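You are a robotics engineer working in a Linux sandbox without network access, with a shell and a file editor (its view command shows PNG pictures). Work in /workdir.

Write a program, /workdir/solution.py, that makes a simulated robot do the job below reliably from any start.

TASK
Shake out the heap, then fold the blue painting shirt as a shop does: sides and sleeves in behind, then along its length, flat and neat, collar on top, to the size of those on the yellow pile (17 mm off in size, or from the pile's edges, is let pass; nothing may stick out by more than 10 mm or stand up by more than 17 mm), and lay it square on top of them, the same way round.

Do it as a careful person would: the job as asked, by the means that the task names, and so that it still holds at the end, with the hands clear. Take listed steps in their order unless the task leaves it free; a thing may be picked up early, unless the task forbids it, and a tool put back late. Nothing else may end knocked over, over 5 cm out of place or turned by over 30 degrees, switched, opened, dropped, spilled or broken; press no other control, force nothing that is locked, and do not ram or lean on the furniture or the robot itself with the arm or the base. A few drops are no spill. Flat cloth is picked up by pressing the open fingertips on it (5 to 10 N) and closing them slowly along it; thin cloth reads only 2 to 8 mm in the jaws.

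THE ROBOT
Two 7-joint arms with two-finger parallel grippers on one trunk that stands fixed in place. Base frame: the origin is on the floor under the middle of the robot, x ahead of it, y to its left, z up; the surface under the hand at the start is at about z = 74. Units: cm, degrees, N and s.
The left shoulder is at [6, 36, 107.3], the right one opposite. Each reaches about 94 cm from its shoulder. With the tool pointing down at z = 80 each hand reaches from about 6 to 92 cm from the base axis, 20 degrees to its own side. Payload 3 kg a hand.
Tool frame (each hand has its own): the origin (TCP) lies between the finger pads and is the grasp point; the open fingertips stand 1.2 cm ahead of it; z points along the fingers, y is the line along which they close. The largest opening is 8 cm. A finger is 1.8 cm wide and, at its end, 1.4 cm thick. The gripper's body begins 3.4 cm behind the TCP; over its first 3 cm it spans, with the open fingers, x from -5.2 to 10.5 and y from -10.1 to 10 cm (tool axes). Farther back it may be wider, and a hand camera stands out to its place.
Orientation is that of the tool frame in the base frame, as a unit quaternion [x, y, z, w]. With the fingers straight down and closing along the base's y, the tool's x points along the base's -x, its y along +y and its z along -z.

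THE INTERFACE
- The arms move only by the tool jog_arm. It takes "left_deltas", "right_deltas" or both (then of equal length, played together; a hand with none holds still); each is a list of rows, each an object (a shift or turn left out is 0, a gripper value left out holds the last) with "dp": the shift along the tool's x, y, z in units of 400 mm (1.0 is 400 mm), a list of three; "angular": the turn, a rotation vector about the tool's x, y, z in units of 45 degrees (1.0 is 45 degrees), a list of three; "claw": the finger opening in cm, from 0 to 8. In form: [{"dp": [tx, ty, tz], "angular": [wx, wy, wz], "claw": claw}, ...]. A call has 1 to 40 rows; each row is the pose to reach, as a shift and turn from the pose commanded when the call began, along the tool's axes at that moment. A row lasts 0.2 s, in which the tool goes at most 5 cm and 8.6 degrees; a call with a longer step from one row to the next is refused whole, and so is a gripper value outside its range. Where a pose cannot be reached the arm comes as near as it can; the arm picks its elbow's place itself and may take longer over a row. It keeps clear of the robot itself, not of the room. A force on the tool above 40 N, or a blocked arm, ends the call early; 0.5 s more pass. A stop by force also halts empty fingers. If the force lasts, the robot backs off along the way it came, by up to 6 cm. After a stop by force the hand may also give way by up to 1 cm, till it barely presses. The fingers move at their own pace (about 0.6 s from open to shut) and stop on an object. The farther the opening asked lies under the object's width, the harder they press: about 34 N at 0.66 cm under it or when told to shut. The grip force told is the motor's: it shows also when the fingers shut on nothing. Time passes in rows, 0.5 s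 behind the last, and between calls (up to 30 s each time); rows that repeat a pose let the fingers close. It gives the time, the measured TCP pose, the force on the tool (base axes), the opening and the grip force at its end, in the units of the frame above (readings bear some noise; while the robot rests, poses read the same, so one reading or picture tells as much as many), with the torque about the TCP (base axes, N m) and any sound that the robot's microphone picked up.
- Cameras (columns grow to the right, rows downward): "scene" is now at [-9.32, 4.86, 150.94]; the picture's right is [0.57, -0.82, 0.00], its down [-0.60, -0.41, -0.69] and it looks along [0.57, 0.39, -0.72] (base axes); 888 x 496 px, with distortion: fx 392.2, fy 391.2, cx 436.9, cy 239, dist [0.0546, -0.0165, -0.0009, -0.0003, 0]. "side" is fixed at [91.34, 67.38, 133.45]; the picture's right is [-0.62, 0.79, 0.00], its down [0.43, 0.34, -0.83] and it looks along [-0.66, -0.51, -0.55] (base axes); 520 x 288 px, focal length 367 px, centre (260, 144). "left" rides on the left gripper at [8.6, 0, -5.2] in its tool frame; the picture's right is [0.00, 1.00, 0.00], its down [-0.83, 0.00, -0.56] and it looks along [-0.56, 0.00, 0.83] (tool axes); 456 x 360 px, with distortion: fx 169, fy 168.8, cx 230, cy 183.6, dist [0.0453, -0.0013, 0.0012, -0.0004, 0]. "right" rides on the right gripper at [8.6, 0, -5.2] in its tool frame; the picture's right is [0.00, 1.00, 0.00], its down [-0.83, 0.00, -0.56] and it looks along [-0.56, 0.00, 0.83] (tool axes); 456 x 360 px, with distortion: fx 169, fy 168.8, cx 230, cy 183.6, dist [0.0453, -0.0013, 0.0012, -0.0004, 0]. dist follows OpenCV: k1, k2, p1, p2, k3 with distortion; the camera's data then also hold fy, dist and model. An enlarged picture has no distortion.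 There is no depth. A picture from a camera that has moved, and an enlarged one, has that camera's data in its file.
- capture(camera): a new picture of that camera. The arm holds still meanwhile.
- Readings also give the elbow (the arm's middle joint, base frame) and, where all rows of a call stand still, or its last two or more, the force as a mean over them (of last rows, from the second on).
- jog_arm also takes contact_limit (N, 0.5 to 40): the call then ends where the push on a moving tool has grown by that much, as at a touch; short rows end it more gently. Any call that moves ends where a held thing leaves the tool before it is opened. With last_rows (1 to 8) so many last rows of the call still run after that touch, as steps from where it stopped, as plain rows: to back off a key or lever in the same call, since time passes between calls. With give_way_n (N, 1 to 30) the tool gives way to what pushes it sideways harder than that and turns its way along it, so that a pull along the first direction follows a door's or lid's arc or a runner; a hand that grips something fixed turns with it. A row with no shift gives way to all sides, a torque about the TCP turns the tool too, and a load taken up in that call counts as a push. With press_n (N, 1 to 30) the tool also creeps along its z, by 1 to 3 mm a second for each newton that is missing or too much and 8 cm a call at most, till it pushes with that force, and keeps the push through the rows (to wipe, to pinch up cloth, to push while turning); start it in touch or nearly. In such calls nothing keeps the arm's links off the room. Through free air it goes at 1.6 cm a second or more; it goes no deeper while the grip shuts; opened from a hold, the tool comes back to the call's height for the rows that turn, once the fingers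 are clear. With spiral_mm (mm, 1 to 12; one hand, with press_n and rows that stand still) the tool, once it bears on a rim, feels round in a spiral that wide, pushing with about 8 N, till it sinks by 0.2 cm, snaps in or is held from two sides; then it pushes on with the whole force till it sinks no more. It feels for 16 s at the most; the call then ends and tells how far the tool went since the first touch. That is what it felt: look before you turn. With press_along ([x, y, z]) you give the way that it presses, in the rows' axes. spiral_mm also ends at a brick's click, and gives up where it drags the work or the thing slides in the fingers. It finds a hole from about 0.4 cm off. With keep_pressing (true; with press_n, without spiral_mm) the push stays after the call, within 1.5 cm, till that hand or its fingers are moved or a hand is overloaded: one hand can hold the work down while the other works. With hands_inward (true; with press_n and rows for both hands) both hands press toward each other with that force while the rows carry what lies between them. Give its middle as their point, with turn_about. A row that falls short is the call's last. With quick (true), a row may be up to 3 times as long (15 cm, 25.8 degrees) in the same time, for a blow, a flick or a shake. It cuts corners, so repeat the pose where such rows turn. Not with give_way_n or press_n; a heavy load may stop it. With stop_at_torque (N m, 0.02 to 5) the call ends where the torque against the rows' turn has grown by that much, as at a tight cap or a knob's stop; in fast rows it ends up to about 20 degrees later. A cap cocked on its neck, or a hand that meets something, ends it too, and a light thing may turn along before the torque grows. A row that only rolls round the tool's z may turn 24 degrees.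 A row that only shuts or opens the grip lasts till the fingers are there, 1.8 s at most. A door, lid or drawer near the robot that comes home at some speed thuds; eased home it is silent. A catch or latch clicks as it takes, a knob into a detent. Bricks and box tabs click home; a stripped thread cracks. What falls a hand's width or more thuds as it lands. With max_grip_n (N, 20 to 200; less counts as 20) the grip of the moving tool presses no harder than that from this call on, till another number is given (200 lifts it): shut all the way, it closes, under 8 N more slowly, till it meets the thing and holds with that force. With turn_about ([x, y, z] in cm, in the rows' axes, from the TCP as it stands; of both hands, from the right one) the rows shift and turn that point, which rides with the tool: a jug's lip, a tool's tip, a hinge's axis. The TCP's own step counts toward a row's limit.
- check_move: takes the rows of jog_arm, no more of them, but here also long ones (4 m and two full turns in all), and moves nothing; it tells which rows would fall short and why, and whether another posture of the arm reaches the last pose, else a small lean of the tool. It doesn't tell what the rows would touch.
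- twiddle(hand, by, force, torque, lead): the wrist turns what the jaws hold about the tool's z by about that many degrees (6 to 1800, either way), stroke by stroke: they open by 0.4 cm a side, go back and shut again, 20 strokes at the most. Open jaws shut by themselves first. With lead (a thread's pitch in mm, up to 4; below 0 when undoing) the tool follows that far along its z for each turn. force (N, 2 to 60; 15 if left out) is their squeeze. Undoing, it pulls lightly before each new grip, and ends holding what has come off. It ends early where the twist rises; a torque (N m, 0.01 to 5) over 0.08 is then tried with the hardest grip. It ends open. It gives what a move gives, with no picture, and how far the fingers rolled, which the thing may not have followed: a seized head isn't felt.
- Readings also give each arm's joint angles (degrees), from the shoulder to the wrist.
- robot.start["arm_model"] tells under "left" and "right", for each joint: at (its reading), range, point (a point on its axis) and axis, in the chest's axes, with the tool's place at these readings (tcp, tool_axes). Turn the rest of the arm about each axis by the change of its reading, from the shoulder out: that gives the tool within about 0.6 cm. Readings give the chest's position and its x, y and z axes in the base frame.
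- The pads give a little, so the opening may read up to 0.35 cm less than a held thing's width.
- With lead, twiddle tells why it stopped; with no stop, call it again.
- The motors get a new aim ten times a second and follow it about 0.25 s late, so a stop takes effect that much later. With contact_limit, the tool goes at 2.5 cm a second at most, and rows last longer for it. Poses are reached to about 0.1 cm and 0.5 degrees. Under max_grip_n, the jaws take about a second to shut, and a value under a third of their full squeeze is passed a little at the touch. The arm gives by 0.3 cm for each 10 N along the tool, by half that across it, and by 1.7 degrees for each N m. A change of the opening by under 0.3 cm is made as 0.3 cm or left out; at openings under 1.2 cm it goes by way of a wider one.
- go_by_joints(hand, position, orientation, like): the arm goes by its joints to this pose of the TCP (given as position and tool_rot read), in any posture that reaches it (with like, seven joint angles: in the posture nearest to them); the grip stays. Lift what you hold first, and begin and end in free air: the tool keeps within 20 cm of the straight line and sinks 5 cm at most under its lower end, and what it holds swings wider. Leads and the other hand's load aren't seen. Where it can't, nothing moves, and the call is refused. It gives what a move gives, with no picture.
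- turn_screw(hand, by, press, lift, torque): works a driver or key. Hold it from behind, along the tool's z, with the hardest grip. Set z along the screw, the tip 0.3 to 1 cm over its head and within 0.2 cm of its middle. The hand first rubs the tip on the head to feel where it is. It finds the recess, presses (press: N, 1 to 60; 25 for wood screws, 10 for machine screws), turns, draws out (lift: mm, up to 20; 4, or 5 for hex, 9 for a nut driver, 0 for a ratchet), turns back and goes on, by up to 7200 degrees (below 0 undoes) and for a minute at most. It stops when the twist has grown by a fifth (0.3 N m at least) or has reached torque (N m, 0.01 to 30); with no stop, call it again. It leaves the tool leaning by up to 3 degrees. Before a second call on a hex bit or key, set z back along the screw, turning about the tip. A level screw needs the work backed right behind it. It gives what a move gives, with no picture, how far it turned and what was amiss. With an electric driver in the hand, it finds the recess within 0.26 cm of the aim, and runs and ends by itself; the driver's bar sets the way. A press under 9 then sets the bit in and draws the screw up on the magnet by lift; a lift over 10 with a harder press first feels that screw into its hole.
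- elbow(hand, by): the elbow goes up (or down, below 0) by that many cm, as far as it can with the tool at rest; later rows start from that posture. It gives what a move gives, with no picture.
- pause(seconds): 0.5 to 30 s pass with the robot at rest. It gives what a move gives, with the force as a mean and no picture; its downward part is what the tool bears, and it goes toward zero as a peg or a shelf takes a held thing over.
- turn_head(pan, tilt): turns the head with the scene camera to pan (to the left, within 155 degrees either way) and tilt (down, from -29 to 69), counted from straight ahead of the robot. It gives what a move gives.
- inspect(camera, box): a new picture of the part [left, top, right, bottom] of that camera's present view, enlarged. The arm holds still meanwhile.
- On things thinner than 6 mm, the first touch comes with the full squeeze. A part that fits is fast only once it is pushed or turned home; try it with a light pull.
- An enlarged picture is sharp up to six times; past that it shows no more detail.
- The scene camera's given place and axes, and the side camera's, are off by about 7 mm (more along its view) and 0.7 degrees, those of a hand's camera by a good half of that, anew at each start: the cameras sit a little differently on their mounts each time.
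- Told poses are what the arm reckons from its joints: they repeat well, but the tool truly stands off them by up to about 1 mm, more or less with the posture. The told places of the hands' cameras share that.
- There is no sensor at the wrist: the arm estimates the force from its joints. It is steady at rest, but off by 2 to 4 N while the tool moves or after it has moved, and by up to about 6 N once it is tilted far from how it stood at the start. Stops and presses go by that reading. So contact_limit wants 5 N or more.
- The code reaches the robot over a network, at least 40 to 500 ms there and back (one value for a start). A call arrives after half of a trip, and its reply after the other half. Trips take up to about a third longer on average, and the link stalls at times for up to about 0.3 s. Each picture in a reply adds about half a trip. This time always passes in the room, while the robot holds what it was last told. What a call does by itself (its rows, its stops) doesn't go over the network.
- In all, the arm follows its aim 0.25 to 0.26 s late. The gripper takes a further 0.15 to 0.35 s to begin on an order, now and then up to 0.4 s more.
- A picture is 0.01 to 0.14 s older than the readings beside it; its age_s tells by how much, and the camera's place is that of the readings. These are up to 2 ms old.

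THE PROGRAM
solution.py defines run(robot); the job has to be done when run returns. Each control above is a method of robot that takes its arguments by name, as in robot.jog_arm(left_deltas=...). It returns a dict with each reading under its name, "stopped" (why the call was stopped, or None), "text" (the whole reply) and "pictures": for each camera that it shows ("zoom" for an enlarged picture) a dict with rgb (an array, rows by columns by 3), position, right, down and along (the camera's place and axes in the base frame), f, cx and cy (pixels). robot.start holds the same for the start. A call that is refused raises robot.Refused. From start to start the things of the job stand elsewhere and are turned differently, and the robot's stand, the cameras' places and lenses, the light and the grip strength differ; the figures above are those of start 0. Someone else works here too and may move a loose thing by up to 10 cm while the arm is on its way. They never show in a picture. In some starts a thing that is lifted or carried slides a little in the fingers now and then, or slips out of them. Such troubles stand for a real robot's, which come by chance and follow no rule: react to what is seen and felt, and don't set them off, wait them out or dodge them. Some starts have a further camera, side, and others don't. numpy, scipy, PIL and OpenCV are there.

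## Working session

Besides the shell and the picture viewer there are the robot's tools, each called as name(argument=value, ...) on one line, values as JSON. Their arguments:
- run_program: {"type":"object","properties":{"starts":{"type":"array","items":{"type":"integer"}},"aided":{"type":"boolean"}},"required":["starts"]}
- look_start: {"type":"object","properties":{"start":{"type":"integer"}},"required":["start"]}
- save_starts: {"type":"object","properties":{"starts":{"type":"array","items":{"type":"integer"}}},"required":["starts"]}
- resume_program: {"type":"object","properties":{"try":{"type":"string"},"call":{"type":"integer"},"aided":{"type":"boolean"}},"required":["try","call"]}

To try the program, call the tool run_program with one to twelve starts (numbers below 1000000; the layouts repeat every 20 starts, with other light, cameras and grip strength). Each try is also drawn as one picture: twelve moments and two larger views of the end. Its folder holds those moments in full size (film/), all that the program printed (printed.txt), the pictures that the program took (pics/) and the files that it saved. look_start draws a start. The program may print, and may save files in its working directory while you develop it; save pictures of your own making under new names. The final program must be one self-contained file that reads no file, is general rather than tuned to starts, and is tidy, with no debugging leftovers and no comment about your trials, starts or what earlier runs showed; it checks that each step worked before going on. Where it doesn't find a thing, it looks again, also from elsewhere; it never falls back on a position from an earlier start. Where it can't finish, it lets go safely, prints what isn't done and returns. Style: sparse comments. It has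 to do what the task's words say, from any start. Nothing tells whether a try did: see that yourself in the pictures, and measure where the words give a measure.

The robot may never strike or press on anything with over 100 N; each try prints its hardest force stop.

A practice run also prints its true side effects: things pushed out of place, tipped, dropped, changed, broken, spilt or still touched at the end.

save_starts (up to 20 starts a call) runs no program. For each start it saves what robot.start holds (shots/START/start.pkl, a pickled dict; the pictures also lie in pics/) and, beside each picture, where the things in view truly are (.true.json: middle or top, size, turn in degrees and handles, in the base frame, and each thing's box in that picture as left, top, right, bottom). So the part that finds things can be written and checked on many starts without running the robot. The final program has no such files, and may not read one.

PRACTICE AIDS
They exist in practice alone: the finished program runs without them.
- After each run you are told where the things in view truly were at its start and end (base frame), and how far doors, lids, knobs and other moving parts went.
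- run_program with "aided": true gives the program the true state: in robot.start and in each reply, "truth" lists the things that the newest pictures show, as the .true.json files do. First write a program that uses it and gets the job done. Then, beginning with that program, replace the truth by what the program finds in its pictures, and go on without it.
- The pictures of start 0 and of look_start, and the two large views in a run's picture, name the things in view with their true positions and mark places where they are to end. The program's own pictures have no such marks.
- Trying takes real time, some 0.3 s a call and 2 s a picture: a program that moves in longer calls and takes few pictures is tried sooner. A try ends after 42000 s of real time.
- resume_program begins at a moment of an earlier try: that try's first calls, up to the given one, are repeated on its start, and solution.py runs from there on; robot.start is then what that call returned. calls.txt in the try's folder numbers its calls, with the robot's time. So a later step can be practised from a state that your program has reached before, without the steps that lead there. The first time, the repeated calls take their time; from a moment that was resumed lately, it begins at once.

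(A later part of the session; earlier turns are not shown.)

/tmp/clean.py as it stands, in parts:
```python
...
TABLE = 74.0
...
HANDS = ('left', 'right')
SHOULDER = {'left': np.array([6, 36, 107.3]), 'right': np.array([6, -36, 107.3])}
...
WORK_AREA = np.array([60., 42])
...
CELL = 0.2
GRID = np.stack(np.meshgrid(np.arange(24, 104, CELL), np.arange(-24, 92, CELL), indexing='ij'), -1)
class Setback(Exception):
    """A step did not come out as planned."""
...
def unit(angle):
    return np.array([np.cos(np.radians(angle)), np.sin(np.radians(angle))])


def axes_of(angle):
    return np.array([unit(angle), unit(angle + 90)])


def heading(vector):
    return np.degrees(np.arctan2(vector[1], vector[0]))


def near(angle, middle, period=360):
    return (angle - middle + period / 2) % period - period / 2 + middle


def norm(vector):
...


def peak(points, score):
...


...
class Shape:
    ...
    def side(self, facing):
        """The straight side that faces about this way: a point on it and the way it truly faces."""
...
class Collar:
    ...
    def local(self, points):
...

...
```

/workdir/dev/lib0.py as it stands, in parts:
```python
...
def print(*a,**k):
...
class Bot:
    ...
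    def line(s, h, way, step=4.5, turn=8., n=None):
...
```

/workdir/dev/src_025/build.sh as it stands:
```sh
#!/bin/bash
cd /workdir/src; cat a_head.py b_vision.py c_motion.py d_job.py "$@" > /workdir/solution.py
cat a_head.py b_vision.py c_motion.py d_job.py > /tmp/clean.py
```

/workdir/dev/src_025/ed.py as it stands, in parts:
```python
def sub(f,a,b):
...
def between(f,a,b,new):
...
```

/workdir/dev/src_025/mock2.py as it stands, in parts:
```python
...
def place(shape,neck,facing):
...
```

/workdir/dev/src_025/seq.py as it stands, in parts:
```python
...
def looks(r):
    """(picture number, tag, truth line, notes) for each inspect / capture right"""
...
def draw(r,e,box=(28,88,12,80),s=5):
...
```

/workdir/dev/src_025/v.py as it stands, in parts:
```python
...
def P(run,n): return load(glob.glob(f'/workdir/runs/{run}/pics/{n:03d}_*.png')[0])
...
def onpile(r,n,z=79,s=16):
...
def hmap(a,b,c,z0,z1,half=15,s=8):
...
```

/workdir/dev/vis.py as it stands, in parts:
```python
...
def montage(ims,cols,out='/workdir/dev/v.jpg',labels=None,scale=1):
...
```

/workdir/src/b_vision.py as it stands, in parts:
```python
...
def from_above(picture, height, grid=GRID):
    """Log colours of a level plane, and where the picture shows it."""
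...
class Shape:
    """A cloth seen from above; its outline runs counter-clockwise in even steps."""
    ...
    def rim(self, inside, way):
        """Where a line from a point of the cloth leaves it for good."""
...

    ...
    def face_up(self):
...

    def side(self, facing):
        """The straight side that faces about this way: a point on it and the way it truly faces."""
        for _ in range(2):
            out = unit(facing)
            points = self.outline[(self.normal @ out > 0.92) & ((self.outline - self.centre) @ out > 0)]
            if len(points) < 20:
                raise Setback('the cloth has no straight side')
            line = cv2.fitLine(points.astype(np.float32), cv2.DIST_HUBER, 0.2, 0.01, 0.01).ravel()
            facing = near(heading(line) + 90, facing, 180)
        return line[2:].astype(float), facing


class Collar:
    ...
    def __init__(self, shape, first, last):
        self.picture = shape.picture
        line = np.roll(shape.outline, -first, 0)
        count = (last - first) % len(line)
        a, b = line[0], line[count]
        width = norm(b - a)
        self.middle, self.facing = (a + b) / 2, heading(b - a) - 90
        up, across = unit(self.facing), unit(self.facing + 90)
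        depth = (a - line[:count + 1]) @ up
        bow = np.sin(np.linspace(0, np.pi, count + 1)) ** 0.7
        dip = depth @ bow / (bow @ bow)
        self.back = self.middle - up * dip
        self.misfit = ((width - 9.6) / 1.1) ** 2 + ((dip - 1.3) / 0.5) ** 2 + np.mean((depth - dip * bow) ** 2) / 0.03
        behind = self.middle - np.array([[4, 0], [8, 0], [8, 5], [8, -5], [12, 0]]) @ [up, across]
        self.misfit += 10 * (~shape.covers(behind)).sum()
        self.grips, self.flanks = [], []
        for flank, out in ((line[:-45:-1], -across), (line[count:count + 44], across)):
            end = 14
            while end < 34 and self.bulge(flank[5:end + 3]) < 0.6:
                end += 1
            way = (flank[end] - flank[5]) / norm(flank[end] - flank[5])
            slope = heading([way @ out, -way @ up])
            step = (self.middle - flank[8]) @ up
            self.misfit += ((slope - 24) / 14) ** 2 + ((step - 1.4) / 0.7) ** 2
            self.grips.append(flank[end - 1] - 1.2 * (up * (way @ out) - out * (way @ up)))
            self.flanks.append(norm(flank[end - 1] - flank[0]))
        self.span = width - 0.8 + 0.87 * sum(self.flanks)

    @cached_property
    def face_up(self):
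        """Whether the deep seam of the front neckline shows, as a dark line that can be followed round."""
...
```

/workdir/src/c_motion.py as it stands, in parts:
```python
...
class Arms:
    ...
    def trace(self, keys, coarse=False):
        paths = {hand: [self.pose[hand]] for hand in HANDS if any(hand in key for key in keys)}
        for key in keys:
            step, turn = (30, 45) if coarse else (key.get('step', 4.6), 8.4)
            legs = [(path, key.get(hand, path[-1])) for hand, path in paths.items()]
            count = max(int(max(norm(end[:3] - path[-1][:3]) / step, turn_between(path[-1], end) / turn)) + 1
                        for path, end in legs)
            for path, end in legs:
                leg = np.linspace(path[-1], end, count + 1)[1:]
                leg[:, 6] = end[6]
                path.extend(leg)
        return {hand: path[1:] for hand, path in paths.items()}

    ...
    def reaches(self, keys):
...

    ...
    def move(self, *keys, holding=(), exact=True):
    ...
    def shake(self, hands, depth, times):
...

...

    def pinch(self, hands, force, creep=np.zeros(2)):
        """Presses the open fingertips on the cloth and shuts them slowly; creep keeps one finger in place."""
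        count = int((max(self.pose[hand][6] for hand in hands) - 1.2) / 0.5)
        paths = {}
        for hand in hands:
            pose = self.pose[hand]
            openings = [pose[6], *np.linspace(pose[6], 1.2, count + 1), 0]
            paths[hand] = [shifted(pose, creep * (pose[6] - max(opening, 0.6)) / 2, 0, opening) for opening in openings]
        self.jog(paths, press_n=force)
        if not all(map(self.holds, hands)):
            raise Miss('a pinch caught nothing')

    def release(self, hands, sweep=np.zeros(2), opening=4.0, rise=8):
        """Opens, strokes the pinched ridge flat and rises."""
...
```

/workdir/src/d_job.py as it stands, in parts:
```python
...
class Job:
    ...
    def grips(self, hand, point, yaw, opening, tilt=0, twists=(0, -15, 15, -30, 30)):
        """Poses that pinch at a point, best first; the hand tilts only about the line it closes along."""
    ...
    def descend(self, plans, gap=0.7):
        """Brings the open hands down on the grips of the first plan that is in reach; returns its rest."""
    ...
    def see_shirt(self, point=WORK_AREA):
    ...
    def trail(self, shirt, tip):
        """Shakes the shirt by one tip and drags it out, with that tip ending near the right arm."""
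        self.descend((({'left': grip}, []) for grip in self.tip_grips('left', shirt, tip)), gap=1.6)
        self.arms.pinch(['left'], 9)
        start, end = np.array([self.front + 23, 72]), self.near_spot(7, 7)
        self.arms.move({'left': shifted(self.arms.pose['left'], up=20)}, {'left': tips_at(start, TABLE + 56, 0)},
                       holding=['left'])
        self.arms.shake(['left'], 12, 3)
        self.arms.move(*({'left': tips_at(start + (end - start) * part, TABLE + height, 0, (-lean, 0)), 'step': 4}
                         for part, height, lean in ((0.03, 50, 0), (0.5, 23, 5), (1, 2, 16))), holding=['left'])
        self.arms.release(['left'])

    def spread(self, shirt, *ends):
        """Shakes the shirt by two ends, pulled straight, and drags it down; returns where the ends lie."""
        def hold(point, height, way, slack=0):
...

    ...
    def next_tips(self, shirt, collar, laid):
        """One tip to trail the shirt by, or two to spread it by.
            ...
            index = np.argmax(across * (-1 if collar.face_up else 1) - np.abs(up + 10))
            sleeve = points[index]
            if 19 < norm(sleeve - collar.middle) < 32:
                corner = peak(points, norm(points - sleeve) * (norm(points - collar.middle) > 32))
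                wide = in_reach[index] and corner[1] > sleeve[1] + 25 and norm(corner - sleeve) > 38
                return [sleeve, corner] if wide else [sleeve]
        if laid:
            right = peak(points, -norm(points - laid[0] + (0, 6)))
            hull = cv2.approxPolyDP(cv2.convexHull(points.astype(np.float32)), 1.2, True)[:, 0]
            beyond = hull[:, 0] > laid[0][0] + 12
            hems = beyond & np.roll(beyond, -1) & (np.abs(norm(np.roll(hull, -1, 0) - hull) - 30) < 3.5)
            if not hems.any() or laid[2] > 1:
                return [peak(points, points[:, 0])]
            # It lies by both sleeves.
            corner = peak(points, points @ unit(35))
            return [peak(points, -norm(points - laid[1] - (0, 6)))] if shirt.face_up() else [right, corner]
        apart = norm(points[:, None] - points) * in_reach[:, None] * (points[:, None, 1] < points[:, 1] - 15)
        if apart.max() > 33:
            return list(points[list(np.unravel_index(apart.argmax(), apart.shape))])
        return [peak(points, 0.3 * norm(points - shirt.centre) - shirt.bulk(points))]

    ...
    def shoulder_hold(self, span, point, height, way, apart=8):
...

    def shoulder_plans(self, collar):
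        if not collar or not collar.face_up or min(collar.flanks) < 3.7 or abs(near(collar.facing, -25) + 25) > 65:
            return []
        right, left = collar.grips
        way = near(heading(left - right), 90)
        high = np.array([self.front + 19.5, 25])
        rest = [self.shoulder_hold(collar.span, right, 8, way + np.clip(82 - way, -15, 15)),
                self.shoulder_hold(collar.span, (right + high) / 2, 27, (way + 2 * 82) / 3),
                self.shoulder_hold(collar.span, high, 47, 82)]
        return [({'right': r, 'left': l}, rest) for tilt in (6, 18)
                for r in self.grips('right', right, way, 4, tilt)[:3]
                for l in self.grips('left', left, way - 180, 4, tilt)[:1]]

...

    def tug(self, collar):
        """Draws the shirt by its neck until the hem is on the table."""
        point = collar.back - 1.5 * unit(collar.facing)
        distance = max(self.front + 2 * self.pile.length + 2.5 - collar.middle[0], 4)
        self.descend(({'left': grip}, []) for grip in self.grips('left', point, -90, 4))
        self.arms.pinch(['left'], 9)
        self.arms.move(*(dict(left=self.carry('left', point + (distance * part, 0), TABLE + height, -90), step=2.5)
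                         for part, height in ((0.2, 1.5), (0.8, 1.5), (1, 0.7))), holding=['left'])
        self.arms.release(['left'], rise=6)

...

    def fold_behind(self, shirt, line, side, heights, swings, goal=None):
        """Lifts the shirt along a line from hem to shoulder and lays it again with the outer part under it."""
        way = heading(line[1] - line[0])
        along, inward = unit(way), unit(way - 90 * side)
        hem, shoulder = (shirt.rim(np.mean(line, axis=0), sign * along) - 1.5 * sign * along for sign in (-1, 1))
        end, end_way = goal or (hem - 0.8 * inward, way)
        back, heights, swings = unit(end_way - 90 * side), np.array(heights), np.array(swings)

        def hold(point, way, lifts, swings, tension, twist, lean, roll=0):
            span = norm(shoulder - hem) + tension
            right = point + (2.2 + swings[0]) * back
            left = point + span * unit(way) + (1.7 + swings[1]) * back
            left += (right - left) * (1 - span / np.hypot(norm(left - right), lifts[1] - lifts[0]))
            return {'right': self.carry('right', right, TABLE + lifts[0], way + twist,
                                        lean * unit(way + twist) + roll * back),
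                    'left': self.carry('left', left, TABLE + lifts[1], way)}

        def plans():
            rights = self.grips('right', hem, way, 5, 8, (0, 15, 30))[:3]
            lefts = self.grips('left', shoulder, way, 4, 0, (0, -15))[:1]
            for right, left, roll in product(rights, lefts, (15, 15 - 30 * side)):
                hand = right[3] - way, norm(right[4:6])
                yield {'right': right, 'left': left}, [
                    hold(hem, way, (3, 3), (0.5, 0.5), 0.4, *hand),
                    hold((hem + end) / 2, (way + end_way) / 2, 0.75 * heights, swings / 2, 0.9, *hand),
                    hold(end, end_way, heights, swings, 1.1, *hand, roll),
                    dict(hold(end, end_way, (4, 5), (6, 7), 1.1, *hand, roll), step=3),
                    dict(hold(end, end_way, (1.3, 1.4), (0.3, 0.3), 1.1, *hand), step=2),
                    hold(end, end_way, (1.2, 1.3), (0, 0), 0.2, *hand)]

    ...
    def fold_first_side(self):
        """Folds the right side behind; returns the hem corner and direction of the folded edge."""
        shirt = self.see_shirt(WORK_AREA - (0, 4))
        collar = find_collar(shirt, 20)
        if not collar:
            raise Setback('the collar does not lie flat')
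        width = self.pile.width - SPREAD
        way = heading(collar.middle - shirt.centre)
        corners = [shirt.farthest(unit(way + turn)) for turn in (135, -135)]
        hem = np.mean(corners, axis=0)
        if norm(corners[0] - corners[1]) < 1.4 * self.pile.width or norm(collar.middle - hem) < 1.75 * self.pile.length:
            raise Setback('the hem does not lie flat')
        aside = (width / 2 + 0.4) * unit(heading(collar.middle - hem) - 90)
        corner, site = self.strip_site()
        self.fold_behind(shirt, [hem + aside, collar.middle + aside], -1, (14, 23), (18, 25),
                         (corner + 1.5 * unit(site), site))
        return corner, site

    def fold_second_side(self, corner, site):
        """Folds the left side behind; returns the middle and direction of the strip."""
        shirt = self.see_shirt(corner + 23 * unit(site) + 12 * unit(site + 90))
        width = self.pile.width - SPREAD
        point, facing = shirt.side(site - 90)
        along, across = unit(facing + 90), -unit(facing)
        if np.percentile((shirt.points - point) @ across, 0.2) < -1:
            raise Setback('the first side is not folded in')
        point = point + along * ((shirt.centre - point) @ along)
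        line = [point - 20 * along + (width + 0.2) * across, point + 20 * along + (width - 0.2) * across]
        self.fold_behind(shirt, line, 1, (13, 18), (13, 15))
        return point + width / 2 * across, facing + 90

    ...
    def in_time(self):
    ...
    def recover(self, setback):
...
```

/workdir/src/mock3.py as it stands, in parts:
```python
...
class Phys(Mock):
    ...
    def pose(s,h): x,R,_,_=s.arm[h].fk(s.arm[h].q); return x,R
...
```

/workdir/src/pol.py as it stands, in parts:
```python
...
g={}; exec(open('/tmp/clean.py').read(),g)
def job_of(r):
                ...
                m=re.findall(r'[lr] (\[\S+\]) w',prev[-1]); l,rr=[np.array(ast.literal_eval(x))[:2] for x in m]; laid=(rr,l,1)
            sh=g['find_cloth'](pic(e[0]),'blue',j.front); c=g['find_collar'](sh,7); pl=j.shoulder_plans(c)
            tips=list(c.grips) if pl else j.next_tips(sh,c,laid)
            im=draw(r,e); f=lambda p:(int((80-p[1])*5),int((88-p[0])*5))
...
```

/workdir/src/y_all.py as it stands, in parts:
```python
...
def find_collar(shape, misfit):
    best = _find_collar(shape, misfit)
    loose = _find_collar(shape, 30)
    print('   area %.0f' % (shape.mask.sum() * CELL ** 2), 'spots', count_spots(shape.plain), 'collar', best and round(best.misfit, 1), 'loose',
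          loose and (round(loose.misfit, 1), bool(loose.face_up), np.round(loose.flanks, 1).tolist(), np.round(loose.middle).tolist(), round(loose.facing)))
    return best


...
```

View /workdir/dev/v.jpg

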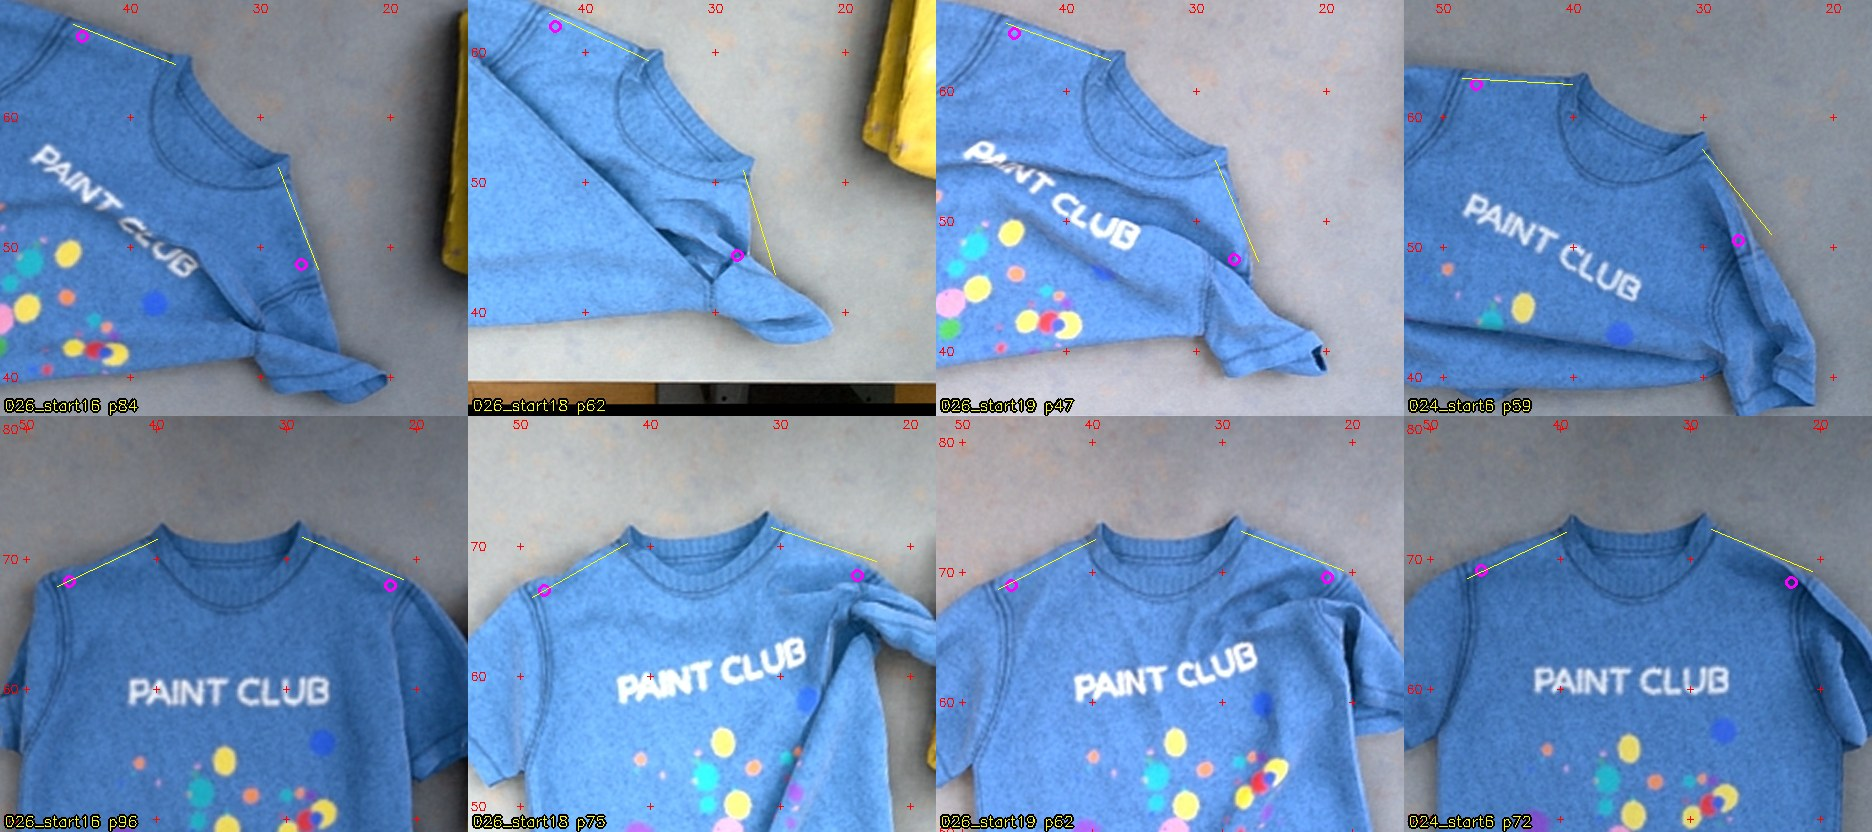

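```bash
cd /workdir/src; cat > fin.py <<'E'
"""Final packets: python3 fin.py runs..."""
from seq import *
ims=[];lab=[]
for r in sys.argv[1:]:
    E=looks(r); res=[e for e in E if 'see_result' in e[1]]; st=[e for e in E if 'stereo' in e[1]]; k=int(r.split('start')[1])%20
    if not res: continue
    ms=[e for e in E if 'measure_strip' in e[1]][-1]
    ims.append(draw(r,ms,box=(32,84,2,54),s=9)); lab.append(r+' strip')
    for e in (res[0],res[-1]): ims.append(onpile(r,e[0],s=14)); lab.append(f'p{e[0]}')
    if st:
        im,H=hmap(P(r,st[0][0]),P(r,st[1][0]),PL[k]['centre'],78,83); ims.append(im); lab.append('med %.1f p99 %.1f'%(np.median(H),np.percentile(H,99)))
    else: ims.append(ims[-1]*0); lab.append('')
montage(ims,4,labels=lab)
E
python3 fin.py 026_start16 025_start14 024_start6
```

```text
(no output)
```

View /workdir/dev/v.jpg

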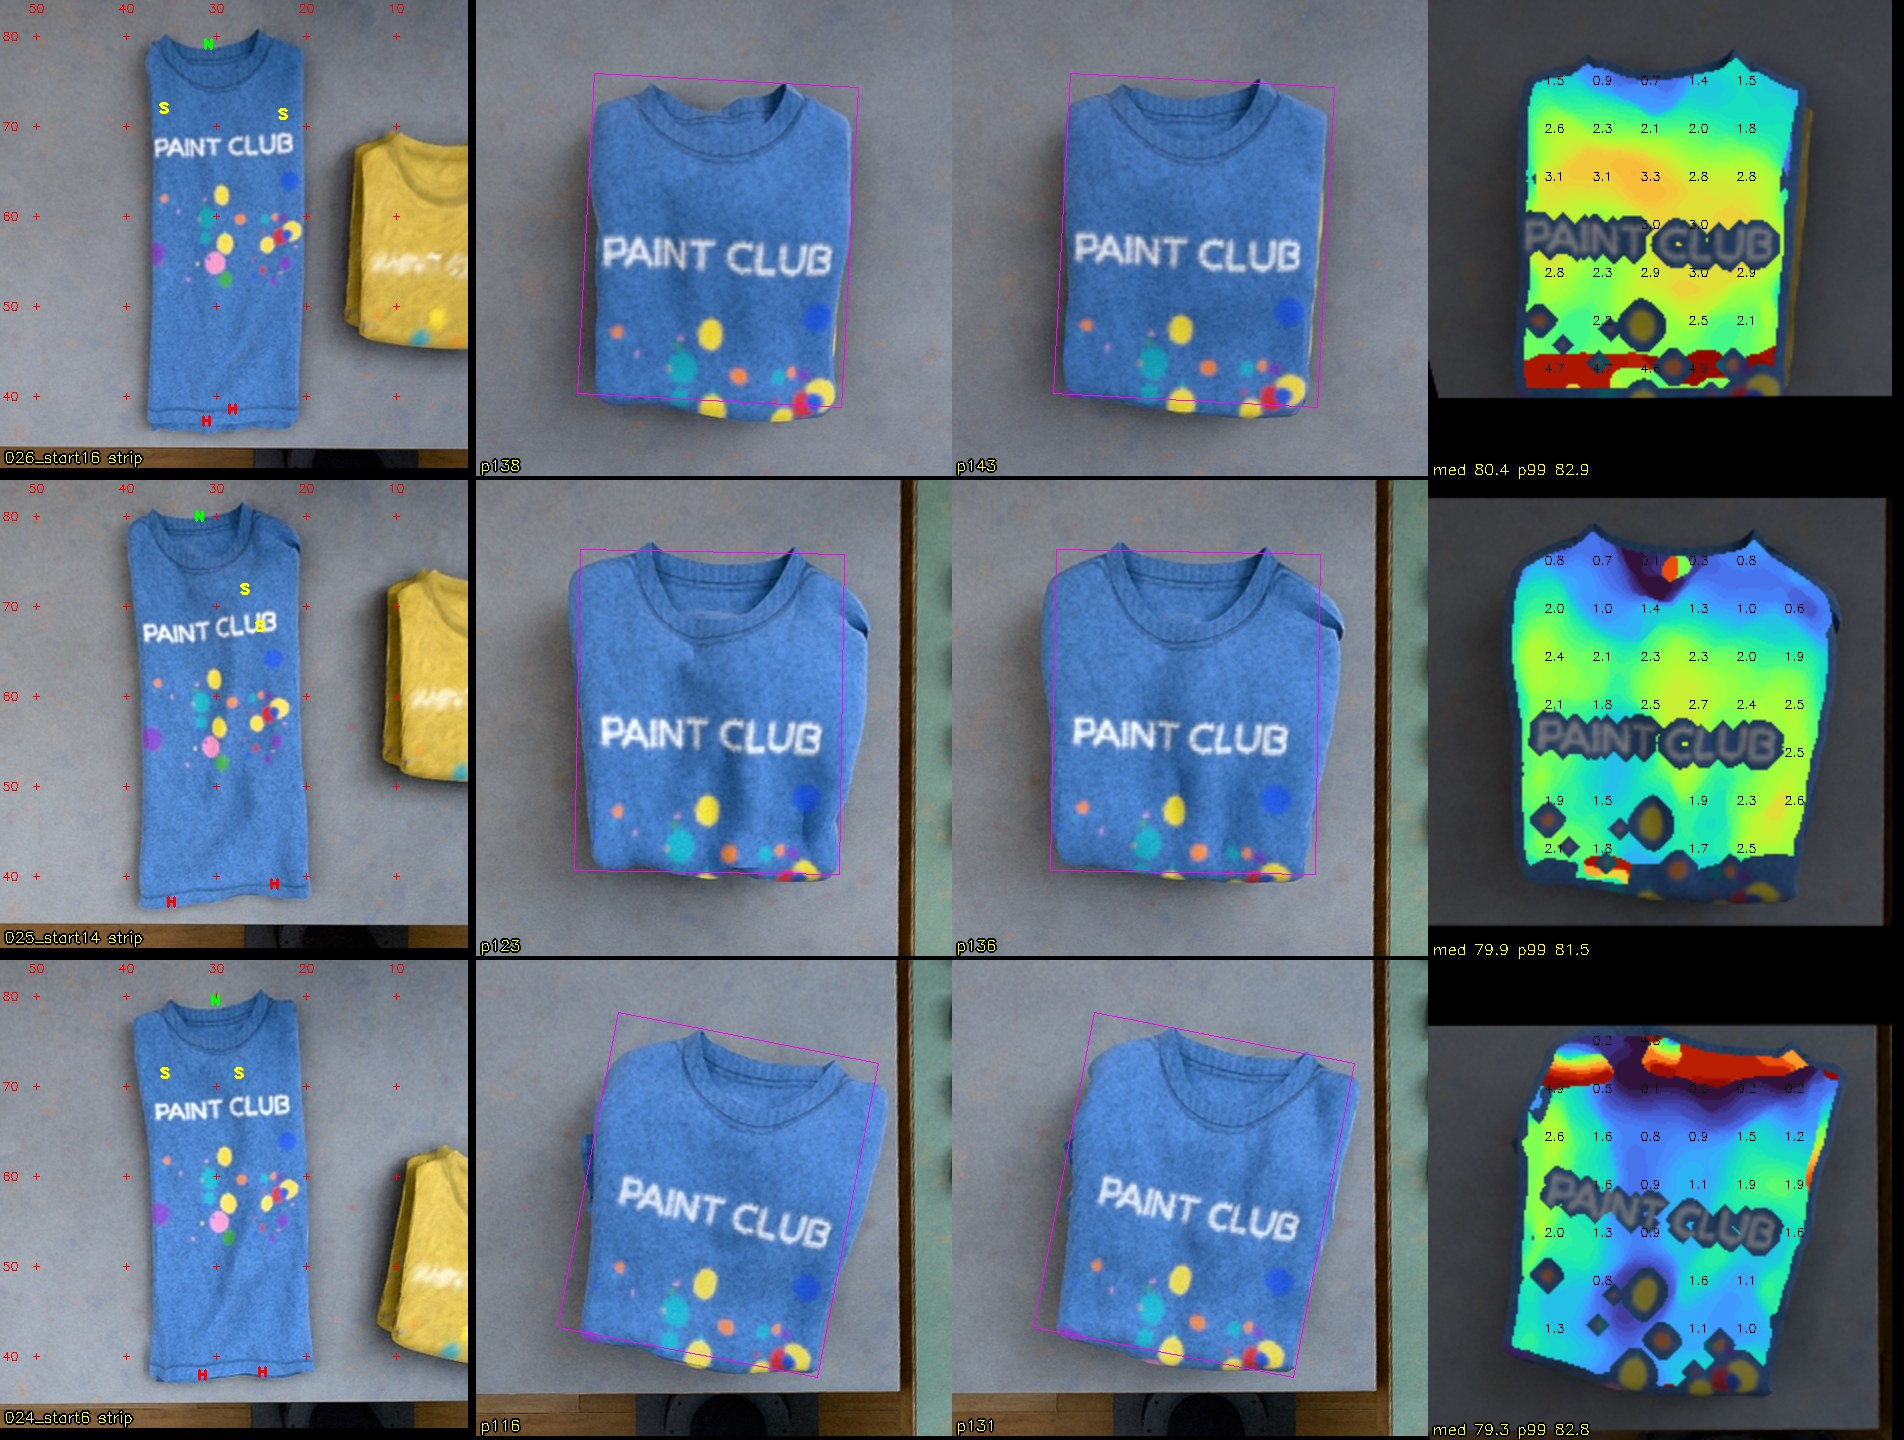

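View /workdir/runs/026_start16/film.png

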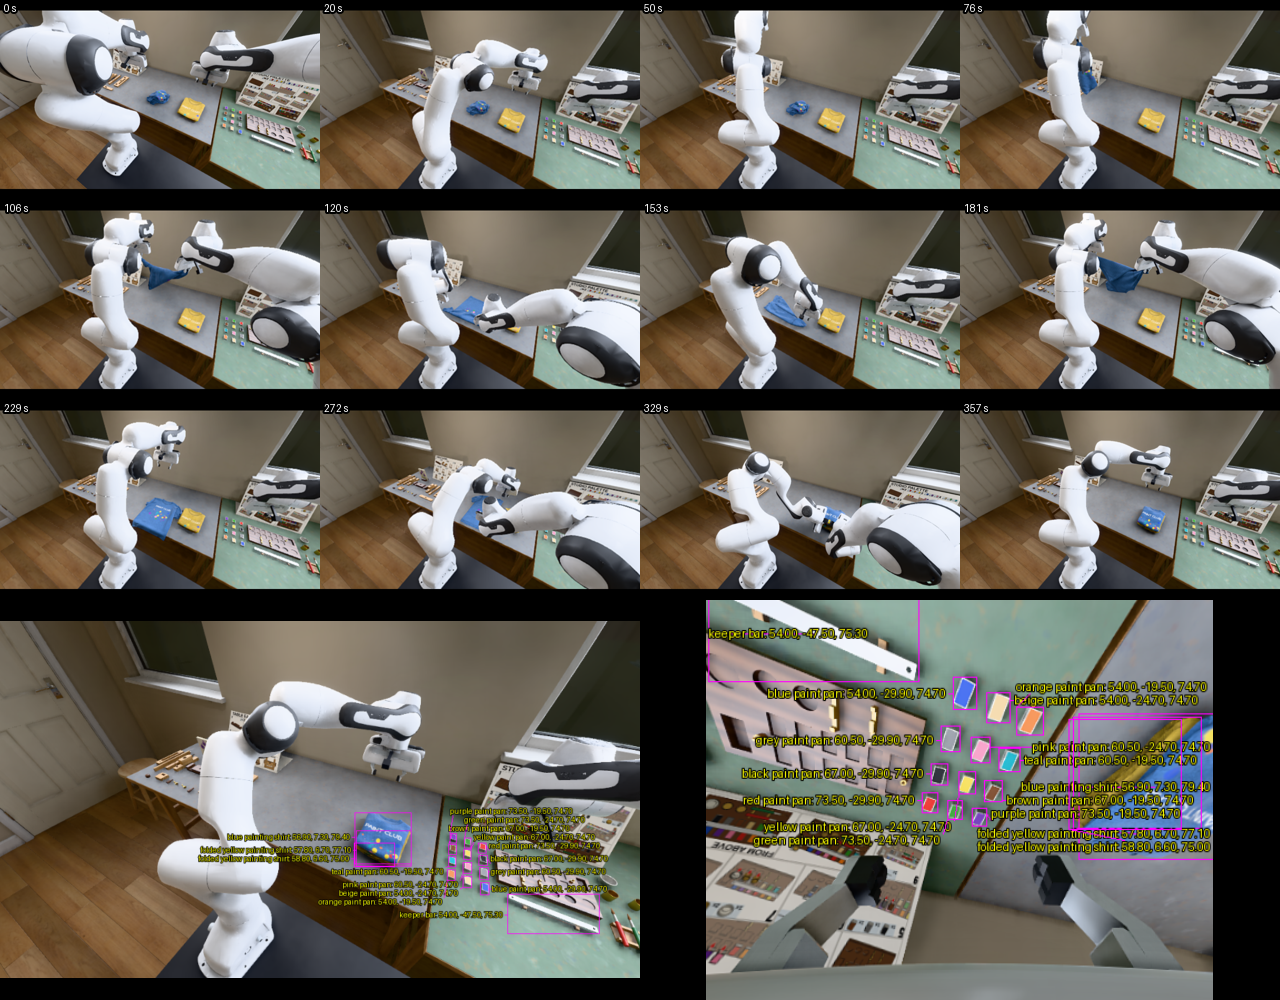

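```bash
cd /workdir/src; cat > t6.py <<'E'
from pol import *
from scipy import ndimage as ndi
ims=[];lab=[]
S=[('026_start16',96),('026_start16',104),('026_start18',75),('026_start18',84),('026_start19',62),('026_start19',71),('024_start6',72),('024_start6',81),('024_start6',59),('026_start16',84)]
S+=[('025_start14',e[0]) for e in looks('025_start14') if 'fold_first' in e[1] and 'inspect' in e[1]]
for r,n in S:
    j,E,pic=job_of(r); p=pic(n); sh=g['find_cloth'](p,'blue',j.front); c=g['find_collar'](sh,16)
    col,_=g['from_above'](p,74.3); light=col.mean(-1); w=ndi.binary_erosion(sh.plain,iterations=2).astype(np.float32)
    G=lambda s:ndi.gaussian_filter(light*w,s)/np.maximum(ndi.gaussian_filter(w,s),1e-3)
    d=(G(8)-G(1.5))*w; l=c.local(g['GRID']); zone=(np.abs(l[...,1])<12.5)&(g['norm'](l)>8.5)&(g['GRID'][...,0]>j.front+1)
    up,ac=((sh.outline-c.middle)@g['axes_of'](g['heading'](c.middle-sh.centre)).T).T
    body=ac[np.abs(up+25)<1]
    try: sides=[round(sh.side(c.facing+s)[1]-s-c.facing,1) for s in (-90,90)]
    except Exception: sides=None
    print(r,n,[round(float(((d>t)&zone).sum()*.04),1) for t in (.04,.06,.08,.1)],'w',round(np.ptp(body),1),'sides',sides,'area',round(sh.mask.sum()*.04))
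    im=np.clip(d*1500,0,255).astype(np.uint8); im=np.dstack([im,im*zone,im*zone+40*sh.mask]).astype(np.uint8)[::-1,::-1][70:370,100:440]
    ims.append(im); lab.append(f'{r} p{n}')
montage(ims,6,labels=lab)
E
python3 t6.py
```

```text
026_start16 96 [49.9, 26.0, 11.5, 5.7] w 31.0 sides [np.float64(0.2), np.float64(-3.2)] area 1220
026_start16 104 [86.7, 51.4, 33.6, 21.0] w 30.6 sides [np.float64(2.1), np.float64(-3.6)] area 1363
026_start18 75 [77.1, 51.5, 36.2, 29.8] w 28.2 sides [np.float64(0.6), np.float64(4.3)] area 1106
026_start18 84 [117.3, 80.4, 53.7, 29.8] w 28.0 sides [np.float64(-1.1), np.float64(5.1)] area 1234
026_start19 62 [65.1, 45.6, 32.6, 22.4] w 31.2 sides [np.float64(-0.5), np.float64(0.9)] area 1276
026_start19 71 [74.2, 42.4, 25.8, 16.8] w 30.7 sides [np.float64(-0.3), np.float64(-1.1)] area 1342
024_start6 72 [19.0, 13.3, 10.1, 8.6] w 31.2 sides [np.float64(-2.5), np.float64(10.2)] area 1241
024_start6 81 [63.8, 33.3, 15.9, 10.0] w 30.8 sides [np.float64(-3.3), np.float64(5.7)] area 1354
024_start6 59 [52.8, 44.2, 39.6, 35.6] w 22.5 sides None area 839
026_start16 84 [50.4, 30.6, 21.1, 14.0] w 21.4 sides None area 1010
025_start14 83 [99.3, 74.4, 53.0, 42.8] w 29.7 sides [np.float64(-1.2), np.float64(-1.1)] area 1227
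025_start14 91 [116.7, 86.6, 69.6, 55.0] w 29.7 sides [np.float64(-2.2), np.float64(-2.1)] area 1334
```

View /workdir/dev/v.jpg

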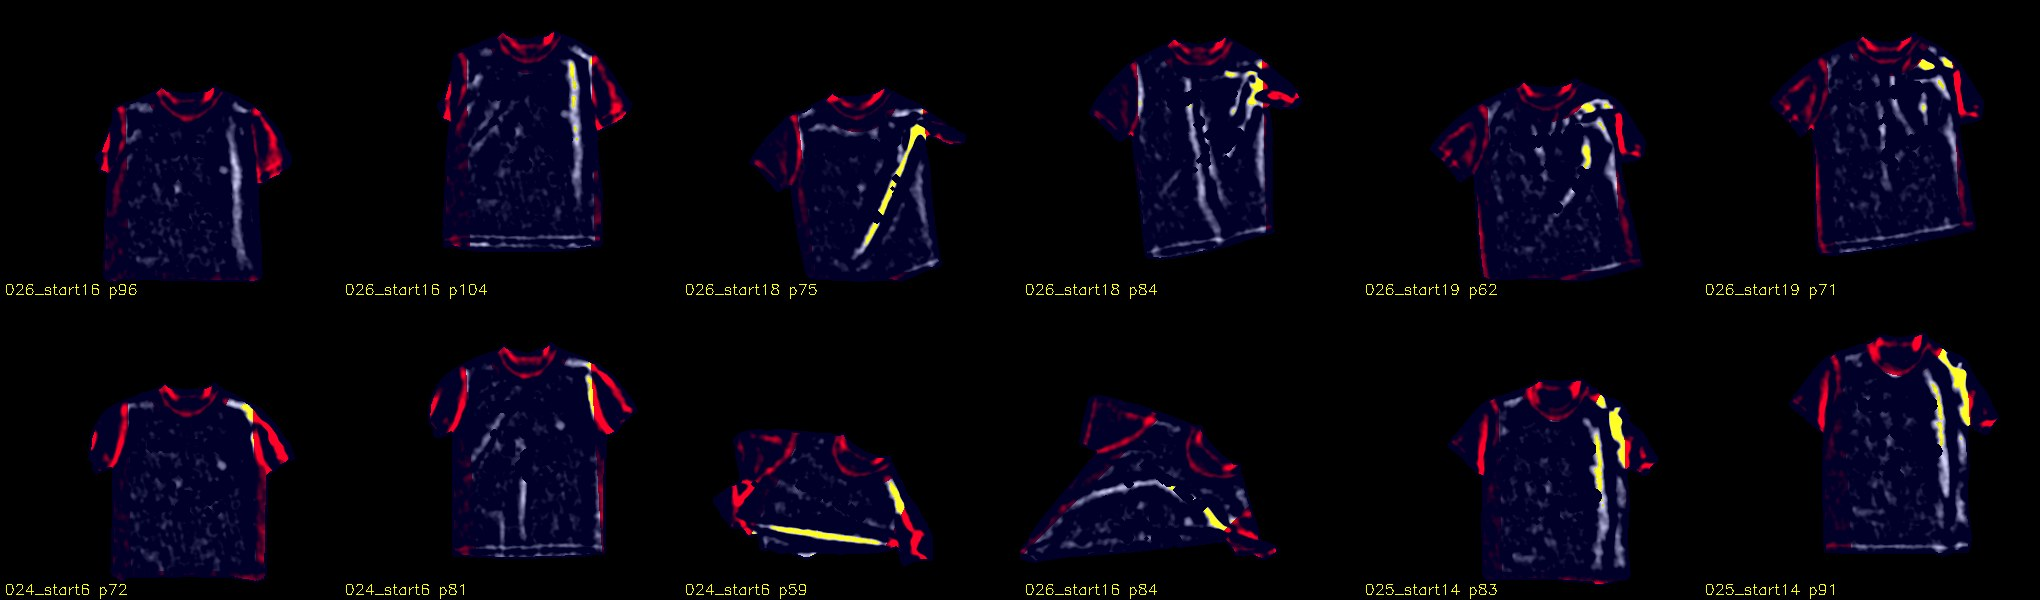

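```bash
cd /workdir/src; cp -r /workdir/src /workdir/dev/src_026; python3 - <<'E'
from ed import *
f='b_vision.py'
sub(f,"""        self.grips, self.flanks = [], []
""","""        self.width, self.shoulders = width, []
""")
sub(f,"""            self.grips.append(flank[end - 1] - 1.2 * (up * (way @ out) - out * (way @ up)))
            self.flanks.append(norm(flank[end - 1] - flank[0]))
        self.span = width - 0.8 + 0.87 * sum(self.flanks)
""","""            self.shoulders.append(flank[:end] - 1.2 * (up * (way @ out) - out * (way @ up)))

    def holds(self, most):
        \"\"\"A point inside each shoulder seam, the right one at most this far out, and their distance when taut.\"\"\"
        right, left = self.shoulders[0][:int(most / Shape.STEP)], self.shoulders[1]
        return right[-1], left[-1], self.width - 0.8 + 0.87 * (norm(right[-1] - right[0]) + norm(left[-1] - left[0]))
""")
sub(f,"""    def side(self, facing):""","""    def creases(self):
        \"\"\"The places that are shaded by a crease or a seam.\"\"\"
        light = from_above(self.picture, TABLE + 0.3)[0].mean(-1)
        inner = ndi.binary_erosion(self.plain, iterations=2).astype(float)
        wide, close = (ndi.gaussian_filter(light * inner, size) / (ndi.gaussian_filter(inner, size) + 1e-3)
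                       for size in (8, 1.5))
        return GRID[inner * (wide - close) > 0.1]

    def side(self, facing):""")
f='c_motion.py'
sub(f,"def pinch(self, hands, force, creep=np.zeros(2)):","def pinch(self, hands, force, creep=np.zeros(2), wait=1):")
sub(f,'''"""Presses the open fingertips on the cloth and shuts them slowly; creep keeps one finger in place."""''',
'''"""Presses the open fingertips on the cloth and, after some rows, shuts them; creep keeps one in place."""''')
sub(f,"openings = [pose[6], *np.linspace","openings = [*[pose[6]] * wait, *np.linspace")
sub(f,"""        for key in keys:
            step, turn""","""        for key in keys if paths else ():
            step, turn""")
f='d_job.py'
sub(f,"""        self.arms.pinch(['left'], 9)
        start, end = np.array""","""        self.arms.pinch(['left'], 9, wait=6)
        start, end = np.array""")
between(f,"            hull = cv2.approxPolyDP","            return [peak(points, -norm(points - laid[1]","""            corner, other = (peak(points, points @ unit(way)) for way in (40, -40))
            by_sleeves = abs(norm(corner - other) - 30) < 3.5 and abs(heading(corner - other) - 90) < 18
            if not by_sleeves or other[0] < laid[0][0] + 14 or laid[2] > 1:
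                return [peak(points, points[:, 0])]
""")
between(f,"    def shoulder_plans(","    def tug(",'''    def shoulder_plans(self, collar, most):
        if not collar or not collar.face_up or abs(near(collar.facing, -25) + 25) > 65:
            return []
        if min(map(len, collar.shoulders)) * Shape.STEP < 4:
            return []
        right, left, span = collar.holds(most)
        way = near(heading(left - right), 90)
        high = np.array([self.front + 19.5, 49 - span])
        rest = [self.shoulder_hold(span, right, 8, way + np.clip(82 - way, -15, 15)),
                self.shoulder_hold(span, (right + high) / 2, 27, (way + 2 * 82) / 3),
                self.shoulder_hold(span, high, 47, 82)]
        return [({'right': r, 'left': l}, rest) for tilt in (6, 18)
                for r in self.grips('right', right, way, 4, tilt)[:3]
                for l in self.grips('left', left, way - 180, 4, tilt)[:1]]

    def lay_by_shoulders(self, collar, most):
        """Shakes the shirt by its shoulders and draws it over the table's edge, as far as the right arm reaches."""
        right, left, span = collar.holds(most)
        rest = self.descend(self.shoulder_plans(collar, most))
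        self.arms.pinch(HANDS, 9)
        self.arms.move(*rest, holding=HANDS)
        self.arms.shake(HANDS, 10, 2)
        y = np.clip(self.pile.hull[:, 0, 1].max() + 5, 22, 29) + 12 + collar.local(right)[1]
        end = np.array([SHOULDER['right'][0] + np.sqrt(84 ** 2 - (y + 36) ** 2), y])
        start = np.array([self.front - 5.5, y + 2.5])
        way = 87 + np.clip(heading(collar.local(left) - collar.local(right)) - 90, -5, 5)
        course = ((start, 45), (start, 31), (start + (end - start) * 0.65, 9), (end, 1.8))
        self.arms.move(*(dict(self.shoulder_hold(span, point, height, way, 12), step=4) for point, height in course),
                       holding=HANDS)
        self.arms.release(HANDS, rise=5)

    def lies_flat(self, shirt, collar):
        """Whether the shirt lies face up at its full width, with both sleeves out and its collar ahead."""
        if not collar or abs(near(collar.facing, 0)) > 30 or not shirt.face_up():
            return False
        up, across = ((shirt.outline - collar.middle) @ axes_of(heading(collar.middle - shirt.centre)).T).T
        body, sleeves = across[np.abs(up + 25) < 1], across[up > -20]
        return len(body) > 1 and 28.5 < np.ptp(body) < 35 and min(sleeves.max(), -sleeves.min()) > 15

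    def is_creased(self, shirt, collar):
        creases = shirt.creases()
        local = collar.local(creases[creases[:, 0] > self.front + 1])
        return ((np.abs(local[:, 1]) < 12.5) & (norm(local) > 8.5)).sum() * CELL ** 2 > 16

    def lay_out(self):
        """Works from any state to a shirt that lies flat, with all of it on the table."""
        laid, lays = None, 0
        while self.in_time():
            shirt = self.see_shirt(WORK_AREA - (0, 4 * bool(lays)))
            collar = find_collar(shirt, 16 if lays else 7)
            flat = lays and self.lies_flat(shirt, collar)
            if flat and shirt.points[:, 0].min() > self.front + 1:
                return
            # At first the right shoulder lies in pleats, and is clear only next to the collar.
            most = 9 if lays else 4.3
            can_lay = lays < 4 and self.setbacks < 2 and self.shoulder_plans(collar, most)
            try:
                if can_lay and (not flat or lays < 3 and self.is_creased(shirt, collar)):
                    self.lay_by_shoulders(collar, most)
                    laid, lays = None, lays + 1
                elif flat and collar.middle[0] < self.front + 50 and self.setbacks < 4:
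                    self.tug(collar)
                elif len(tips := self.next_tips(shirt, collar, laid)) == 2:
                    laid, lays = (*self.spread(shirt, *tips), laid[2] + 1 if laid else 1), 0
                else:
                    self.trail(shirt, *tips)
                    laid, lays = None, 0
                self.setbacks = 0
            except Setback as setback:
                self.recover(setback)
        raise Setback('the shirt could not be laid out')

''')
# fold: taut to the length of the twin line
between(f,"    def fold_behind(","        end, end_way = goal",'''    def fold_behind(self, shirt, line, twin, side, heights, swings, goal=None):
        """Lifts the shirt along a line from hem to shoulder and lays it again with the outer part under it.

        The line is pulled to the length of its twin on the other side, which draws a pleat out of it.
        """
        way = heading(line[1] - line[0])
        along, inward = unit(way), unit(way - 90 * side)
        hem, shoulder = (shirt.rim(np.mean(line, axis=0), sign * along) - 1.5 * sign * along for sign in (-1, 1))
        length = norm(shoulder - hem)
        pleat = np.clip(norm(shirt.rim(twin, along) - shirt.rim(twin, -along)) - 3.5 - length, 0, 4)
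''')
sub(f,"            span = norm(shoulder - hem) + tension\n","            span = length + pleat + tension\n")
sub(f,"hold(hem, way, (3, 3), (0.5, 0.5), 0.4, *hand)","hold(hem, way, (3, 3), (0.5, 0.5), 0.4 - pleat, *hand)")
sub(f,"""        self.fold_behind(shirt, [hem + aside, collar.middle + aside], -1, (14, 23), (18, 25),
                         (corner + 1.5 * unit(site), site))""","""        self.fold_behind(shirt, [hem + aside, collar.middle + aside], (hem + collar.middle) / 2 - aside, -1,
                         (14, 23), (18, 25), (corner + 1.5 * unit(site), site))""")
sub(f,"self.fold_behind(shirt, line, 1, (13, 18), (13, 15))","self.fold_behind(shirt, line, point + 1.5 * across, 1, (13, 18), (13, 15))")
sub('y_all.py',"np.round(loose.flanks, 1).tolist()","[len(s) / 4 for s in loose.shoulders]")
sub('pol.py',"pl=j.shoulder_plans(c)","pl=j.shoulder_plans(c,4.3)")
sub('pol.py',"list(c.grips)","list(c.holds(4.3)[:2])")
E
cat >> y_all.py <<'E'


_is_creased = Job.is_creased


def is_creased(self, shirt, collar):
    creases = shirt.creases()
    local = collar.local(creases[creases[:, 0] > self.front + 1])
    print('   creases %.0f' % (((np.abs(local[:, 1]) < 12.5) & (norm(local) > 8.5)).sum() * CELL ** 2))
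    return _is_creased(self, shirt, collar)


Job.is_creased = is_creased
E
./build.sh z_dev.py y_all.py; cat > t7.py <<'E'
from pol import *
for r,n in (('026_start16',96),('026_start18',75),('026_start19',62),('024_start6',72),('025_start14',83),('026_start16',104),('026_start19',71),('024_start6',81),('025_start14',91)):
    j,E,pic=job_of(r); p=pic(n); sh=g['find_cloth'](p,'blue',j.front); c=g['find_collar'](sh,16)
    way=g['heading'](c.middle-sh.centre); U=g['unit']; mid=c.middle-20*U(way)
    print(r,n,j.lies_flat(sh,c),j.is_creased(sh,c),len(j.shoulder_plans(c,9)),[round(g['norm'](sh.rim(mid+s*U(way+90),U(way))-sh.rim(mid+s*U(way+90),-U(way))),1) for s in (-9,9)])
for r,n in (('026_start16',115),('026_start19',82)):
    j,E,pic=job_of(r); sh=g['find_cloth'](pic(n),'blue',j.front); pt,f=sh.side(-90); U=g['unit']
    print([round(g['norm'](sh.rim(pt-s*U(f),U(f+90))-sh.rim(pt-s*U(f),-U(f+90))),1) for s in (1.5,17.3)])
E
python3 t7.py; python3 pol.py 026_start16:57,84 026_start18:47,62 026_start19:47 026_start3:65,98,121 025_start15:46,61,76,102,114 025_start12:46 024_start0:48,63 024_start1:47,62,78 024_start13:46,73 023_start1:80,102 023_start0:56,128
```

```text
026_start16 96 True False 0 [np.float64(37.5), np.float64(36.5)]
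026_start18 75 False True 0 [np.float64(36.7), np.float64(35.1)]
026_start19 62 True True 2 [np.float64(38.5), np.float64(37.7)]
024_start6 72 True False 4 [np.float64(36.7), np.float64(37.1)]
025_start14 83 True True 0 [np.float64(37.7), np.float64(37.8)]
026_start16 104 True True 0 [np.float64(42.5), np.float64(42.1)]
026_start19 71 True True 0 [np.float64(39.6), np.float64(42.4)]
024_start6 81 True False 0 [np.float64(40.7), np.float64(40.5)]
025_start14 91 True True 0 [np.float64(41.0), np.float64(41.8)]
[np.float64(43.1), np.float64(42.9)]
[np.float64(42.3), np.float64(41.6)]
```

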